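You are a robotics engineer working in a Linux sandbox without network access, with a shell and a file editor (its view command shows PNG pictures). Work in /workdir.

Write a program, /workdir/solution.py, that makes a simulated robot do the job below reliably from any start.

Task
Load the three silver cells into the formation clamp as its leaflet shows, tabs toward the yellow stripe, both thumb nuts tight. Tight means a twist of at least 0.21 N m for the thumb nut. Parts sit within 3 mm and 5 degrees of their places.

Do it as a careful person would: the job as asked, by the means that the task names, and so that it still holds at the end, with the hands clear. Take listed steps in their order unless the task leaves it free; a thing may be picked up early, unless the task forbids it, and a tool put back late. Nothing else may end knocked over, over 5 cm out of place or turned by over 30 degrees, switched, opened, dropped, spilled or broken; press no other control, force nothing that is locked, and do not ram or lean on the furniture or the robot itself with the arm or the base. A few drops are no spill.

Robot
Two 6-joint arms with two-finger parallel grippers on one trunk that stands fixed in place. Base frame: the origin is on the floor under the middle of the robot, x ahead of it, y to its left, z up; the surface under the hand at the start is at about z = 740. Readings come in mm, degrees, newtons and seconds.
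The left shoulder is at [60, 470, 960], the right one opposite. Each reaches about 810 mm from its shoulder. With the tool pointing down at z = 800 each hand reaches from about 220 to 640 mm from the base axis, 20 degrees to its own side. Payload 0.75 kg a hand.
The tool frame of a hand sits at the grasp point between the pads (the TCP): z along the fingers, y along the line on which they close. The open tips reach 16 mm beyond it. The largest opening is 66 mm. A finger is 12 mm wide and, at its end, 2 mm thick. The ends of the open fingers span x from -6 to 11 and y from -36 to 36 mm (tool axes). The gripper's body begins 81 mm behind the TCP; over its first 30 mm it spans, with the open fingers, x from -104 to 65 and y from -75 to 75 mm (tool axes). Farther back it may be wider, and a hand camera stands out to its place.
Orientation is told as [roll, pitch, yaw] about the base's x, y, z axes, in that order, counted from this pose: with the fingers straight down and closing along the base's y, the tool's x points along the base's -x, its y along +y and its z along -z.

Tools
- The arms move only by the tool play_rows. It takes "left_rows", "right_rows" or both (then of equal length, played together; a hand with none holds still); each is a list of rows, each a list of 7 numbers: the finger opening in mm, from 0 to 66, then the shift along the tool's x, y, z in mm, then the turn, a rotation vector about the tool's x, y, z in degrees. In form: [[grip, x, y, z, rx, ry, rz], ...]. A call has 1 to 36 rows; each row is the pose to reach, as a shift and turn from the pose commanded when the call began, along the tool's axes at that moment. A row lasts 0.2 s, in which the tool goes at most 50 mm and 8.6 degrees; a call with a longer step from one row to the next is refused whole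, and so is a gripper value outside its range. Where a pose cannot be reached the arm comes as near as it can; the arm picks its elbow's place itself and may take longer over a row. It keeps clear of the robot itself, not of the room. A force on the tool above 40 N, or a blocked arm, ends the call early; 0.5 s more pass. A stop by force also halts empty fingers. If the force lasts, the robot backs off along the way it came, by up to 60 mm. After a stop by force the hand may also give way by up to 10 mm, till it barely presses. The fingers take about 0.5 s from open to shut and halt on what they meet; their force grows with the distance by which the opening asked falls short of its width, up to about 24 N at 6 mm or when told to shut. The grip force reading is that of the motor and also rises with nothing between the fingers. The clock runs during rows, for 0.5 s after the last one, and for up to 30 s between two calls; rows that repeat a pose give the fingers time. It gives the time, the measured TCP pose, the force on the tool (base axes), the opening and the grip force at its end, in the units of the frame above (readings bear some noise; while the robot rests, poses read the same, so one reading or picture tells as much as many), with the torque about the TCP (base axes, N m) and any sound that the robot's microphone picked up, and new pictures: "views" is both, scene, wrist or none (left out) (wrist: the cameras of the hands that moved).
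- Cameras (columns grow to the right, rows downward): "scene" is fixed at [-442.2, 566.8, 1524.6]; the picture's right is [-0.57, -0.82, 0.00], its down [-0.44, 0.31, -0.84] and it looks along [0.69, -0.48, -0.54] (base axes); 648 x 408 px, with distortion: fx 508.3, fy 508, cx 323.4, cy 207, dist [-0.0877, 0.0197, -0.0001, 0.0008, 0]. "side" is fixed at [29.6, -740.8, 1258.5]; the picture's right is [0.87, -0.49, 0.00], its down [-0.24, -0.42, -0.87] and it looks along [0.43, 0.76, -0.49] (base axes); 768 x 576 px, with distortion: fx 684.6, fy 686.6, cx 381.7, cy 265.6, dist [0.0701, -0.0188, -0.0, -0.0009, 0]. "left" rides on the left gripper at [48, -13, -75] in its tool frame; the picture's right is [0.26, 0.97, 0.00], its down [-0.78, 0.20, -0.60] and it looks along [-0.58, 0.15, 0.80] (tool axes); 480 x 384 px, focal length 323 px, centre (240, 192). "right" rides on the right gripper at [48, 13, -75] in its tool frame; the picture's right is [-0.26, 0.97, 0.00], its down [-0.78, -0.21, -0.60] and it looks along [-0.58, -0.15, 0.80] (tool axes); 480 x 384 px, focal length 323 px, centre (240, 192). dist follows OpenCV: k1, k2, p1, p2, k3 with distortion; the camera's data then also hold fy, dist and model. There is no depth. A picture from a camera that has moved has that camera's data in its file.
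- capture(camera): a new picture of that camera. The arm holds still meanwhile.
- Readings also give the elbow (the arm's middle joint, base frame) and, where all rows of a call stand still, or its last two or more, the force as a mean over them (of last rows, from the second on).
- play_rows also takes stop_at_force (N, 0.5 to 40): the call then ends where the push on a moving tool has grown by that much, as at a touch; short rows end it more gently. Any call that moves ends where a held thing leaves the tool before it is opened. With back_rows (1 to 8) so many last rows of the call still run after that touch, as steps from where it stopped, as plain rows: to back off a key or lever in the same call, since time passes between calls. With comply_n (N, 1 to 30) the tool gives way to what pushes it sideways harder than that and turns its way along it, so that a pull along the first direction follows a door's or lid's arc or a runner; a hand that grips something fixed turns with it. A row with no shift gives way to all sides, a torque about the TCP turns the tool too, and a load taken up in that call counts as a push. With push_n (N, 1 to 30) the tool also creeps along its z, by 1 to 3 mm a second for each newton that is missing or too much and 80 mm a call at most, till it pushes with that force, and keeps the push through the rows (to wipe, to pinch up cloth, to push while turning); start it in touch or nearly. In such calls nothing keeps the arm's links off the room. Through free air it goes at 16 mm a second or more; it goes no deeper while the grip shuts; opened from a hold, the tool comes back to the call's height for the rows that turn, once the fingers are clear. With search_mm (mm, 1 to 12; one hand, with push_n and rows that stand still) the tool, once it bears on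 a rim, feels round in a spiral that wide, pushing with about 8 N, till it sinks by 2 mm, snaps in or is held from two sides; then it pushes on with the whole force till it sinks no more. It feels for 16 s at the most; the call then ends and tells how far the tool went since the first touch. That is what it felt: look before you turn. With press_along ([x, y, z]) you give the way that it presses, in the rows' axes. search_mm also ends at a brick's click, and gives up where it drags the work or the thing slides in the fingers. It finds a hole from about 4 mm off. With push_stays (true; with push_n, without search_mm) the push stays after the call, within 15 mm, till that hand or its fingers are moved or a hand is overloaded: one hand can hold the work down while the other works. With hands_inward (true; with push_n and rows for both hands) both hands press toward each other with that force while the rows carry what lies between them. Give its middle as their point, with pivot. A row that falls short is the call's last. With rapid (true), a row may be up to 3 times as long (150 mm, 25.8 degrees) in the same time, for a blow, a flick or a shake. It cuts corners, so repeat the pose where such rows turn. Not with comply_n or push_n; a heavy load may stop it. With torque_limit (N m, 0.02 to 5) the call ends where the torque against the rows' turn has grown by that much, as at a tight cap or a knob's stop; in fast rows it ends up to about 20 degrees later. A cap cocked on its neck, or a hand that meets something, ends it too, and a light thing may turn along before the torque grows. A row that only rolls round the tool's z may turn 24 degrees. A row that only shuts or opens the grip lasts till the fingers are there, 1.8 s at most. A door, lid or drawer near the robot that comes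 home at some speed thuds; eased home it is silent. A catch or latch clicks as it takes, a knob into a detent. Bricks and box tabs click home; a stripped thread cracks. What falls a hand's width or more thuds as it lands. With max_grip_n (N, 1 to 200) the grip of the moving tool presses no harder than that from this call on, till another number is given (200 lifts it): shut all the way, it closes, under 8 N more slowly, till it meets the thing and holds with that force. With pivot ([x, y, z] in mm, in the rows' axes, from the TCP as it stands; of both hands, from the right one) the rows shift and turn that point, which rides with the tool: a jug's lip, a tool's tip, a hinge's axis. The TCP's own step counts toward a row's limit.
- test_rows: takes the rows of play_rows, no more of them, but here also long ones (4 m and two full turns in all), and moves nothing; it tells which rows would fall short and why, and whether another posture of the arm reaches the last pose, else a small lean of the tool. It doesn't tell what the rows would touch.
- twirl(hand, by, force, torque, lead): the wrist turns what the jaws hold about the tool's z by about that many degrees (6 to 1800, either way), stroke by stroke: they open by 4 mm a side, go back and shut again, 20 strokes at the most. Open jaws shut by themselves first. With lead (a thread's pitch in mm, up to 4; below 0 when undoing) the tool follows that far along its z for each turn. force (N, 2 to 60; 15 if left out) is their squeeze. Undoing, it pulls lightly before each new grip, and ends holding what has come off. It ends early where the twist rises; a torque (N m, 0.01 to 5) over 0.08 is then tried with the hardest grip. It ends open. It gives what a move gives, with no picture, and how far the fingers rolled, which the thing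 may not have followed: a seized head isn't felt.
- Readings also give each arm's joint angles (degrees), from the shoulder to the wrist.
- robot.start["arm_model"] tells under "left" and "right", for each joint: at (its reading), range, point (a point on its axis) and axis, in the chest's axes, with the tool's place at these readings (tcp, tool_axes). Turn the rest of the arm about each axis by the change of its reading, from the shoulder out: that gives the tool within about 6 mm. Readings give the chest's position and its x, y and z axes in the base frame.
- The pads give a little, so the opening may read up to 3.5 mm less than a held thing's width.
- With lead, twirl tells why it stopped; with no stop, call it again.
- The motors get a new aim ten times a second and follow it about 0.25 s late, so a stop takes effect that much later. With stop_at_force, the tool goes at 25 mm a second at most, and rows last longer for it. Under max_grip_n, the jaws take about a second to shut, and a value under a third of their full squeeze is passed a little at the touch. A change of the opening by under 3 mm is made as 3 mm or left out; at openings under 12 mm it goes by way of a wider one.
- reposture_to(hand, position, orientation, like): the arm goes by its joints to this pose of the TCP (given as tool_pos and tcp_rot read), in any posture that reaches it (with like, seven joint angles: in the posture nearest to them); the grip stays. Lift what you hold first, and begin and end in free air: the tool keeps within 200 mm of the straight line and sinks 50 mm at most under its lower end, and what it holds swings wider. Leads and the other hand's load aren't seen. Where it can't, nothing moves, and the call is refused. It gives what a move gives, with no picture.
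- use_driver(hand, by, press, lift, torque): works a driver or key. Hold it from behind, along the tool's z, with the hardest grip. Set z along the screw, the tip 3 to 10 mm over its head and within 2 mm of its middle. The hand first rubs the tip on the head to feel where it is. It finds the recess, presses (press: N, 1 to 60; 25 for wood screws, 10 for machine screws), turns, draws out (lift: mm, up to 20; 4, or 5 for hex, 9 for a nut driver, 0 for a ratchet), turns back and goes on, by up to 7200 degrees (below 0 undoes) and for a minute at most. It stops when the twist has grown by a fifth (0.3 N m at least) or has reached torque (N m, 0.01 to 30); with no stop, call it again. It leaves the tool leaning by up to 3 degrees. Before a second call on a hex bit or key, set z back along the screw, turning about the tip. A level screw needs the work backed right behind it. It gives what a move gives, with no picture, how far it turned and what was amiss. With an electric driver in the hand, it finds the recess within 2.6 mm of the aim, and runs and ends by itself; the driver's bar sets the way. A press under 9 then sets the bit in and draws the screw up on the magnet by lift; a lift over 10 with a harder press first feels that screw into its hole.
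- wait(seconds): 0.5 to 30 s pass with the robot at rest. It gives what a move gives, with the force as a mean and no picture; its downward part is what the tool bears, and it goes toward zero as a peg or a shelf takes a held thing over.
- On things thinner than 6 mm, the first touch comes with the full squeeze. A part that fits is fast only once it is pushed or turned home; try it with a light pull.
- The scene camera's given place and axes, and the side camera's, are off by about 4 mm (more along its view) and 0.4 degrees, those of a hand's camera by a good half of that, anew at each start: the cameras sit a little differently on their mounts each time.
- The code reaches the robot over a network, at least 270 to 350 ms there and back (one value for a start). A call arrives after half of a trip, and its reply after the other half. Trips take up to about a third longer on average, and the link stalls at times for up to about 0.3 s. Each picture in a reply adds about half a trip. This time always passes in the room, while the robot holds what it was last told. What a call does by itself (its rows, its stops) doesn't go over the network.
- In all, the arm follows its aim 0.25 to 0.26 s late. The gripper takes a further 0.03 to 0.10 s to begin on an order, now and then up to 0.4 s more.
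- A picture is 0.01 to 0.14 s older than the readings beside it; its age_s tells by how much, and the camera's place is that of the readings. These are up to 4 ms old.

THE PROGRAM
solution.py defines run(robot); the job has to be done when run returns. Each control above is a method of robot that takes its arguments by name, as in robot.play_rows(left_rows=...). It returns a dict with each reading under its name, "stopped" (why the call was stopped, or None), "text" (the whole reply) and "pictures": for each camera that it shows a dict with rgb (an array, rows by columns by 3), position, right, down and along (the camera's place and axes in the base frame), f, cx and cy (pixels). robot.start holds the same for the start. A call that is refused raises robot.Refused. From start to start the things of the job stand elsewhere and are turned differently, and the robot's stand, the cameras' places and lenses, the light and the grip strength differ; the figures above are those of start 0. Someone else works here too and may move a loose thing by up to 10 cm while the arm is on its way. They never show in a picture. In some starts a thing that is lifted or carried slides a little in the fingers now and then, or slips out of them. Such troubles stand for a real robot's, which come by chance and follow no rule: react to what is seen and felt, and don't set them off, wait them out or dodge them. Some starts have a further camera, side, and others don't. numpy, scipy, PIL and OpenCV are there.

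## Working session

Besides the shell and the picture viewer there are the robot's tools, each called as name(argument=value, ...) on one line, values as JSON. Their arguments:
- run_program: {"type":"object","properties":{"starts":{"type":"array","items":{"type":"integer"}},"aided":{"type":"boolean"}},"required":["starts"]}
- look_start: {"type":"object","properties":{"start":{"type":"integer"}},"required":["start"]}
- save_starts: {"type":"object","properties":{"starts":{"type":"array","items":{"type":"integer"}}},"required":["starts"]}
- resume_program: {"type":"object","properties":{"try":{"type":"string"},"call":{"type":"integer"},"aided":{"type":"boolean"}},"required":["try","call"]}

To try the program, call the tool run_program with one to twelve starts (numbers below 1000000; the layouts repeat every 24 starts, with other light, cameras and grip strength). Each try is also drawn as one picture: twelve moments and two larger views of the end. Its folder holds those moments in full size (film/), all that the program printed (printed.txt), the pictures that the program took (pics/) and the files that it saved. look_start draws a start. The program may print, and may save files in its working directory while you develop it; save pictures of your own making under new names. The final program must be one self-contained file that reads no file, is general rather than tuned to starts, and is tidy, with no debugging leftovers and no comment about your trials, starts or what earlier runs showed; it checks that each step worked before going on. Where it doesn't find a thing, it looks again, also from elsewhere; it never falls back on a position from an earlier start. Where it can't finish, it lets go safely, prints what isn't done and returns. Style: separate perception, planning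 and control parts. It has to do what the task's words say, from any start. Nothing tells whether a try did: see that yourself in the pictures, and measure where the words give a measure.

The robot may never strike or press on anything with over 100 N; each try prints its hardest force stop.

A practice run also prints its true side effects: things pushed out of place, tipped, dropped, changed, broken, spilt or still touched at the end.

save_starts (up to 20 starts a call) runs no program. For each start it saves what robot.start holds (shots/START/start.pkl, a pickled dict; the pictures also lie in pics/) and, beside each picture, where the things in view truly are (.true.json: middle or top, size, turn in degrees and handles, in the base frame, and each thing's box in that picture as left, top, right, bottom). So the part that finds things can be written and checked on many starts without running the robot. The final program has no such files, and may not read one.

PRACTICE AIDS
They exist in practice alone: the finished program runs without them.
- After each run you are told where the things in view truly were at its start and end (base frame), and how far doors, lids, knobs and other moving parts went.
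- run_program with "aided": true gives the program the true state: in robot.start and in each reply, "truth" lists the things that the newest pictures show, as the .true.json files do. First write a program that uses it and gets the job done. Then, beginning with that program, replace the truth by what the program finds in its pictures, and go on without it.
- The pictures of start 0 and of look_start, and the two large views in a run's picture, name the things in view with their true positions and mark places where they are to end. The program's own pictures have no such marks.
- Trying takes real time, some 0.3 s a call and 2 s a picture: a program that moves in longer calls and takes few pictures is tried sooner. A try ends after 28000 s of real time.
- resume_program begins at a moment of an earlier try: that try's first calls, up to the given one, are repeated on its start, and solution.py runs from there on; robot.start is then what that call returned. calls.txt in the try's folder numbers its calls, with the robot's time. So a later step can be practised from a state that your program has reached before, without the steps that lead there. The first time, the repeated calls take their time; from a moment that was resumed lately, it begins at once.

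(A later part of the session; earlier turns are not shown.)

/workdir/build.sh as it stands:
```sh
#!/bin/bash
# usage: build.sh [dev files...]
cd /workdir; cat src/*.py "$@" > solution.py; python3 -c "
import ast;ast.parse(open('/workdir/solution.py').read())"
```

```bash
cd /workdir && cat src/j_skills.py
```

```text
# ======================================================================
# Control: handling the parts
# ======================================================================

UNSURE = information((3, 3, 0.6), (0.8, 0.8, 3))
UNSURE_TIPPED = information((3, 3, 2), (7, 7, 7))
ON_POSTS = information((1, 1, 3), (2.5, 2.5, 0.7))
ON_STACK = information((1, 1, 0.4), (0.4, 0.4, 0.7))
IN_POCKET = information((2, 2, 1), (2, 2, 2))
ON_THREAD = information((1, 1, 1), (0.3, 0.3, 1))
TIPS = pose(PINCH)


def bore_height(part):
    """The height of the lower mouth of a part's higher bore."""
    return part.pose[2, 3] + KINDS[part.kind].span * abs(part.pose[2, 1])


def on_posts(part, place):
    """Whether a part has its bores round the posts, the same way round as at its place."""
    offset = np.linalg.norm((part.pose - place)[:2, 3])
    depth = 2 if part.kind == "nut" and offset < 2 else 3.5
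    return part.kind != "cell" and offset < 4.5 and bore_height(part) < POST_TOP - depth


def corrected_aim(aim, part, place):
    """The sideways allowance for the next go, after a part came down beside its place."""
    return shortened(aim + 0.5 * (place - part.pose)[:3, 3] * (1, 1, 0), 2.5)


class Handler(Lookout):
    """Picks parts up and puts them down."""

    def sight(self, arm, part):
        """Looks afresh at a part that is about to be picked."""
        part.firmness = UNSURE if abs(tilt_of(part.pose) - 90) > 87 else UNSURE_TIPPED
        view = self.look(arm)
        if part.kind == "bar":
            part.firmness = UNSURE
            fit_part(view, part, self.scene.things, (10, 5, 2.5))
        if part in self.scene.parts and (part.agreement < 0.45 or part.matched < 12):
            self.scene.forget([part])
            self.scene.discover([view])
        if part not in self.scene.parts:
            raise Setback(f"the {part.kind} is not where it was")

    def close_on(self, arm, kind, width):
        arm.relax()
        arm.set_grip(0, KINDS[kind].squeeze, rows=4)
        if not -5 < arm.opening - width < 3:
            raise Setback(f"the fingers closed to {arm.opening:.0f} mm on the {kind}")

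    def take(self, move):
        """Closes the fingers on a part; tells the way in which to lift it."""
        arm, part, spec, grip = move.grasp.arm, move.part, KINDS[move.part.kind], move.grasp.grip
        part.pose = move.source
        upward = way_out(part.pose @ move.approach, move.slanted)

        def hand(height):
            return pose(height * upward) @ part.pose @ move.approach

        arm.grip, hover = move.opening, spec.height - grip.point[2] + spec.depth + 7
        self.travel(arm, hand(45))
        self.sight(arm, part)
        shift, degrees = gap(part.pose, move.source)
        if ((shift > 4 or degrees > 2)
                and not possible(arm, hand(3), move.opening, self.scene.relief(undercut=move.slanted))):
            raise Setback(f"the {part.kind} needs another grasp")
        arm.glide(hand(hover))
        self.sight(arm, part)
        arm.align(TIPS, hand(hover) @ TIPS, 30, 1.5)
        if arm.miss(TIPS, hand(hover) @ TIPS, 0) > 5:
            raise Setback(f"the hand did not get over the {part.kind}")
        arm.glide(hand(4), 6)
        if arm.sink(TIPS, hand(0) @ TIPS, push=7) > 3.3 and ground_gap(arm.tool, arm.opening) > 2.3:
            raise Setback(f"the fingers did not get down beside the {part.kind}")
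        self.close_on(arm, part.kind, grip.width)
        arm.held, arm.hold, arm.slipped = part, pinched(inverse(arm.tool) @ part.pose, move.grasp), False
        return upward

    def watch(self, arm):
        """Looks with a part in the hand, and checks that it is still there."""
        if arm.opening < min(grip.width for grip in KINDS[arm.held.kind].grips) - 8:
            arm.slipped = True
            raise Setback(f"the {arm.held.kind} slipped out of the fingers")
        self.look(arm)

    def bring(self, arm, frame):
        """Carries the part in the hand to a pose over the clamp, and checks that the clamp is there."""
        self.travel(arm, frame @ inverse(arm.hold))
        self.watch(arm)
        if self.scene.clamp_lost:
            raise Setback("the clamp is not where it was")

    def release(self, move, height=30):
        """Lets go of a part that bears on something, and rises from it."""
        arm = move.grasp.arm
        arm.relax()
        arm.held = None
        arm.set_grip(move.grasp.grip.width + 2 * FINGER_GAP, rows=3)
        arm.rise(height)

    def set_down(self, move, tool):
        """Brings the part in the hand down on the kit board, with the hand in about that pose."""
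        arm = move.grasp.arm

        def hand(height):
            lowest = apply(tool @ arm.hold, SKINS[move.part.kind])[:, 2].min()
            return raised(tool, height - lowest)

        if move.slides:
            arm.glide(hand(6), 8, free=False)
        else:
            self.travel(arm, hand(20))
        self.watch(arm)
        arm.glide(hand(4), 8)
        arm.sink(TIPS, raised(tool, -2) @ TIPS)

    def put(self, move, spot):
        """Sets the part in the hand aside."""
        arm, part = move.grasp.arm, move.part
        self.set_down(move, spot @ move.grasp.tool)
        level = swing(part.pose[:3, 2], spot[:3, 2]) @ part.pose[:3, :3]
        resting = pose((*part.pose[:2, 3], spot[2, 3]), level)
        self.release(move, 45)
        part.pose = resting
        self.sight(arm, part)

    def topple(self, move):
        """Stands the part in the hand on its edge, and lets it tip onto its foot."""
        self.set_down(move, move.destination @ inverse(move.grasp.arm.hold))
        self.release(move, 60)
        self.scene.forget([move.part])

    def enter(self, arm, over):
        """Gets the part in the hand onto the tips of the posts."""
        part, aim = arm.held, np.zeros(3)
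        self.bring(arm, over(POST_TOP + 20))
        for _ in range(6):
            arm.glide(over(POST_TOP + 7) @ inverse(arm.hold))
            self.watch(arm)
            arm.align(arm.hold, pose(aim) @ over(POST_TOP + 5), KINDS[part.kind].span, 1.2)
            arm.feel(arm.hold, pose(aim) @ over(THREAD_START - (1 if part.kind == "nut" else 2)), 2.2)
            self.watch(arm)
            aim = corrected_aim(aim, part, over(0))
            if KINDS[part.kind].round and part.pose[2, 3] > THREAD_START + 0.5:
                arm.seek(3.5)
                self.watch(arm)
            elif not on_posts(part, over(0)) and bore_height(part) < POST_TOP - 1:
                arm.feel(arm.hold, over(THREAD_START - 4), 1.2, 16)
                self.watch(arm)
            if on_posts(part, over(0)):
                return
            arm.rise(POST_TOP + 16 - part.pose[2, 3], free=False)
            self.watch(arm)
            if KINDS[part.kind].round and part.pose[2, 3] < POST_TOP - 0.5:
                return arm.relax()
        raise Setback(f"the {part.kind} did not go onto the posts")

    def lower(self, arm, over, level):
        """Works the part in the hand down the posts in stages, easing it up where it catches."""
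        part, catches = arm.held, 0
        while bore_height(part) > level + 2.5 and catches < 6:
            height = part.pose[2, 3]
            if height > STUB_FOOT:
                arm.align(arm.hold, over(height), KINDS[part.kind].span, 0.8, tries=2, pressing=True)
            goal = max(level - 3, STUB_FOOT - 8 if height > STUB_FOOT - 2 else height - 22)
            arm.feel(arm.hold, over(goal), 0.8 + 0.2 * catches, 20)
            self.watch(arm)
            if bore_height(part) > goal + 5.5:
                catches += 1
                arm.glide(over(bore_height(part) + 5) @ inverse(arm.hold), 8, free=False)
                self.watch(arm)

    def thread(self, move, over, level):
        """Lowers the part in the hand down the posts, and checks where it rests."""
        arm, part = move.grasp.arm, move.part
        self.lower(arm, over, level)
        if not on_posts(part, over(level)):
            raise Setback(f"the {part.kind} came off the posts")
        let_go, down = part.pose, KINDS[part.kind].round or bore_height(part) < level + 3
        self.release(move)
        for guess in [over(level)] if down else [over(level), let_go]:
            part.pose, part.firmness = guess, ON_STACK if down else ON_POSTS
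            self.scene.observe(arm, arm.picture())
            if part.agreement > 0.5:
                break
        if not down and (part.agreement < 0.5 or bore_height(part) > level + 3):
            raise Setback(f"the {part.kind} is not down on the stack")

    def seat(self, move, place):
        """Lowers the cell in the hand into its carrier's pocket, and checks where it rests."""
        arm, part, aim = move.grasp.arm, move.part, np.zeros(3)
        self.bring(arm, raised(place(), 35))
        for _ in range(4):
            arm.glide(pose(aim + 10 * UP) @ place() @ inverse(arm.hold))
            for _ in range(2):
                self.watch(arm)
                arm.align(arm.hold, pose(aim + 7 * UP) @ place(), KINDS[part.kind].span, 1.2)
            arm.feel(arm.hold, pose(aim - 3 * UP) @ place(), 2.0)
            self.watch(arm)
            if np.abs(difference(part.pose, place())[:3]).max() < 2:
                break
            aim = corrected_aim(aim, part, place())
            arm.rise(12, free=False)
        else:
            raise Setback("the cell did not go into its pocket")
        self.release(move)
        part.firmness = IN_POCKET
        self.look(arm)
        step = difference(part.pose, place())
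        if part.agreement < 0.4 or np.abs(step[:2]).max() > 2.2 or np.degrees(np.abs(step[3:]).max()) > 2.5:
            raise Setback("the cell does not lie in its pocket")

    def withdraw(self, arm, opening):
        """Opens the fingers and rises, aslant if they are under an overhang."""
        arm.relax()
        arm.held = None
        arm.set_grip(opening)
        arm.rise(45, way_out(arm.tool, True) if self.scene.overhangs(apply(arm.tool, PINCH)) else UP)

    def recover(self, move):
        """Brings the hand, empty, clear of everything after a setback."""
        arm, part = move.grasp.arm, move.part
        if arm.held is not None and not arm.slipped and not on_posts(part, move.destination):
            arm.relax()
            arm.rise(20)
            spot = Router(self.arms, self.scene, part, move.destination).spot_for(move.grasp)
            return self.put(replace(move, slides=False), move.source if spot is None else spot)
        if arm.held is not None and arm.slipped:
            self.scene.forget([part])
        self.withdraw(arm, move.opening)
        self.scene.discover([self.look(arm)])


# ======================================================================
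# Control: the thumb nuts
# ======================================================================

TIGHT_TORQUE = 0.21
TORQUE_MARGIN = 0.04
AMPLE_TORQUE = 0.31
SEATING_TORQUE = 0.13
HIGHEST_SEAT = 94.0
USUAL_SEAT = 89.5
LOWEST_SEAT = 85.0
NUT_OPENING = 46.0
NUT_TIPS = 6.0


def counted_height(nut):
    """Where a nut's turns so far have brought it, had there been no stop."""
    return THREAD_START - PITCH * nut.wound / 360


class Fitter(Handler):
    """Starts, runs down and tightens thumb nuts, stroke by stroke."""

    def find_on_post(self, arm, nut):
        """Looks for a nut where it should be on its post."""
        posts = apply(self.scene.base.pose, [(0, y, 0) for y in POSTS_Y]) * (1, 1, 0)
        post = posts[np.linalg.norm(posts - nut.pose[:3, 3], axis=1).argmin()]
        nut.pose, nut.firmness = pose(post + max(counted_height(nut), STUB_FOOT) * UP), ON_THREAD
        self.look(arm)
        if nut.agreement < 0.4:
            raise Setback("a nut is not on its post")

    def start_nut(self, move, over):
        """Turns the nut in the hand onto its thread."""
        arm, nut = move.grasp.arm, move.part
        self.enter(arm, over)
        nut.wound, _ = arm.screw(nut.pose[:3, 3], FIRST_STROKE, 15, torque_limit=0.25)
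        self.release(move)
        self.find_on_post(arm, nut)

    def grip_nut(self, arm, nut, tool):
        self.find_on_post(arm, nut)
        arm.align(TIPS, pose(nut.pose[:3, 3] + NUT_TIPS * UP, tool[:3, :3]), 0, 1.3)
        self.close_on(arm, "nut", 30)

    def swing_back(self, arm, nut, degrees):
        arm.relax()
        arm.set_grip(NUT_OPENING)
        upright = lean_of(arm.tool) < 8
        arm.follow(arm.circling(nut.pose[:3, 3], degrees, 0), 80 if upright else 55, rapid=True)

    def stroke(self, arm, nut, tool, arc):
        """Turns a nut through an arc, by parts where it may seat; tells if it may have seated."""
        self.grip_nut(arm, nut, tool)
        wary = counted_height(nut) - PITCH * arc / 360 < HIGHEST_SEAT
        parts, options = (int(np.ceil(arc / 80)), {"torque_limit": SEATING_TORQUE}) if wary else (1, {})
        wound = nut.wound
        for _ in range(parts):
            turned, resisted = arm.screw(nut.pose[:3, 3], arc / parts, 38, **options)
            nut.wound += turned
            resisted |= wary and arm.miss(TIPS, nut.pose, 0) > 4.5
            if resisted:
                break
        self.swing_back(arm, nut, nut.wound - wound)
        return resisted or counted_height(nut) < USUAL_SEAT

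    def tighten(self, arm, nut, tool, idle):
        """Turns a seated nut on till it bears an ample twist, or the pads have slipped over a rib."""
        self.grip_nut(arm, nut, tool)
        before = arm.tool
        nut.twist = arm.wring(nut.pose[:3, 3], idle + AMPLE_TORQUE) - idle
        self.swing_back(arm, nut, -yaw_of(arm.tool[:3, :3] @ before[:3, :3].T))

    def run_down(self, arm, tool, arc, nut, until):
        """Winds a nut down to a height at most, and tightens it if it seats."""
        arm.grip = NUT_OPENING
        self.travel(arm, raised(tool, 25))
        idle, tightenings = arm.idle_twist(), 0
        self.look(arm)
        arm.glide(tool)
        while counted_height(nut) > until and tightenings < 12:
            if nut.twist > SEATING_TORQUE or self.stroke(arm, nut, tool, arc):
                self.tighten(arm, nut, tool, idle)
                tightenings += 3 if nut.twist > SEATING_TORQUE else 1
                if nut.twist > TIGHT_TORQUE + TORQUE_MARGIN:
                    break

    def wind(self, nut, until=LOWEST_SEAT):
        """Runs a nut down with the arm that can do it best."""
        for _ in range(4):
            found = stroke_for(self.arms, nut.pose[:3, 3] + NUT_TIPS * UP)
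            if found is None:
                break
            arm = found[0]
            try:
                self.run_down(*found, nut, until)
                return arm.rise(35)
            except Setback as setback:
                print(f"{setback}; trying again")
                self.withdraw(arm, NUT_OPENING)
                self.find_clamp()
        raise Setback("a nut could not be turned")


# ======================================================================
# Control: the job
# ======================================================================

# The leaflet's steps: the part, and its y and height on the clamp's base.
STEPS = [("carrier", 0, 15), ("cell", 0, 23), ("carrier", 0, 27), ("cell", 0, 35), ("carrier", 0, 39),
         ("cell", 0, 47), ("plate", 0, 51.5), ("spring", 70, 59.5), ("spring", -70, 59.5), ("bar", 0, 85.2),
         ("nut", 70, THREAD_START), ("nut", -70, THREAD_START)]
BAR_TOP = 93.0


class Worker(Fitter):
    """Carries out the leaflet's steps."""

    def plan(self, kind, goal, failed):
        """The best first move for a part of a kind; one that lies on the clamp comes first."""
        for _ in range(3):
            if self.scene.missing(kind):
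                self.search(kind)
            parts = self.scene.loose(kind)
            astray = [part for part in parts if gap(part.pose, goal)[0] < 90 and part.pose[2, 3] > BASE_TOP - 3]
            for slanted in (False, True):
                moves = [Router(self.arms, self.scene, part, goal, failed, slanted).first_move()
                         for part in astray or parts]
                if any(moves):
                    return min(filter(None, moves), key=lambda move: move.cost)
            self.scene.forget(parts)
        raise Setback(f"no {kind} was found within reach")

    def carry_out(self, move, place):
        arm, part = move.grasp.arm, move.part
        turned, level = inverse(place()) @ move.destination, place()[2, 3]

        def over(height):
            return raised(place(), height - level) @ turned

        threaded = move.final and on_posts(part, place()) and gap(move.source, move.destination)[1] < 30
        upward = self.take(move)
        if not threaded:
            arm.rise(LIFT / 3 if move.slides else LIFT, upward, free=not move.slides)
        self.watch(arm)
        if not move.final:
            return self.topple(move) if move.topples else self.put(move, move.destination)
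        if part.kind == "cell":
            self.seat(move, place)
        elif part.kind == "nut":
            self.start_nut(move, over)
        else:
            if not threaded:
                self.enter(arm, over)
            self.thread(move, over, level)
        part.placed = True

    def attempt(self, move, place):
        """Carries out a move, and leaves the hand empty however it goes; tells if it went well."""
        try:
            self.carry_out(move, place)
            return True
        except Setback as setback:
            print(f"{setback}; trying again")
        for _ in range(3):
            try:
                self.recover(move)
                return False
            except Setback as setback:
                print(f"{setback}; backing off")
        raise Setback(f"the {move.grasp.arm.side} hand could not be got clear")

    def do_step(self, kind, y, z):
        carriers = [part for part in self.scene.parts if part.kind == "carrier" and part.placed]

        def place():
            under = max(carriers, key=lambda part: part.pose[2, 3]) if kind == "cell" else self.scene.base
            return flat_pose(*apply(under.pose, (0, y, 0))[:2], z, yaw_of(under.pose))

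        failed = []
        for _ in range(12):
            if self.clamp_doubted:
                self.find_clamp()
            move = self.plan(kind, place(), failed)
            if not self.attempt(move, place):
                failed.append(move.grasp)
            if move.part.placed:
                return move.part
        raise Setback(f"the {kind} could not be put in place")

    def do_nuts(self):
        """The nuts go down by turns, so that the bar stays level, till neither turns any farther."""
        first = self.do_step(*STEPS[-2])
        self.wind(first, BAR_TOP)
        second = self.do_step(*STEPS[-1])
        self.wind(second)
        self.wind(first)
        for nut in 2 * [second, first]:
            wound = nut.wound
            self.wind(nut)
            if nut.wound - wound < 90 and min(first.twist, second.twist) >= TIGHT_TORQUE:
                return
        raise Setback(f"the nuts bore {first.twist:.2f} and {second.twist:.2f} N m")

    def work(self):
        self.survey()
        for step in STEPS[:-2]:
            self.do_step(*step)
        self.do_nuts()

    def clear_hands(self):
        for arm in self.arms:
            try:
                if arm.held is not None:
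                    self.withdraw(arm, arm.opening + 2 * FINGER_GAP)
                self.park(arm)
            except Setback as setback:
                print(setback)


def run(robot):
    worker = Worker(robot)
    try:
        worker.work()
        print("Done: the three cells are loaded and both thumb nuts are tight.")
    except Exception as trouble:
        placed = sum(part.placed for part in worker.scene.parts)
        left = [f"the {kind}" for kind, _, _ in STEPS[placed:]] + ["tightening the nuts"]
        print(f"Stopped: {trouble}. Not done: {', '.join(left)}.")
    worker.clear_hands()
```

```bash
cd /workdir && ./build.sh dev/devlog.py && diff -r src bak/s9 && echo same && df -h /workdir | tail -1
```

```text
same
/dev/vda        252G  8.0G   74G  10% /
```

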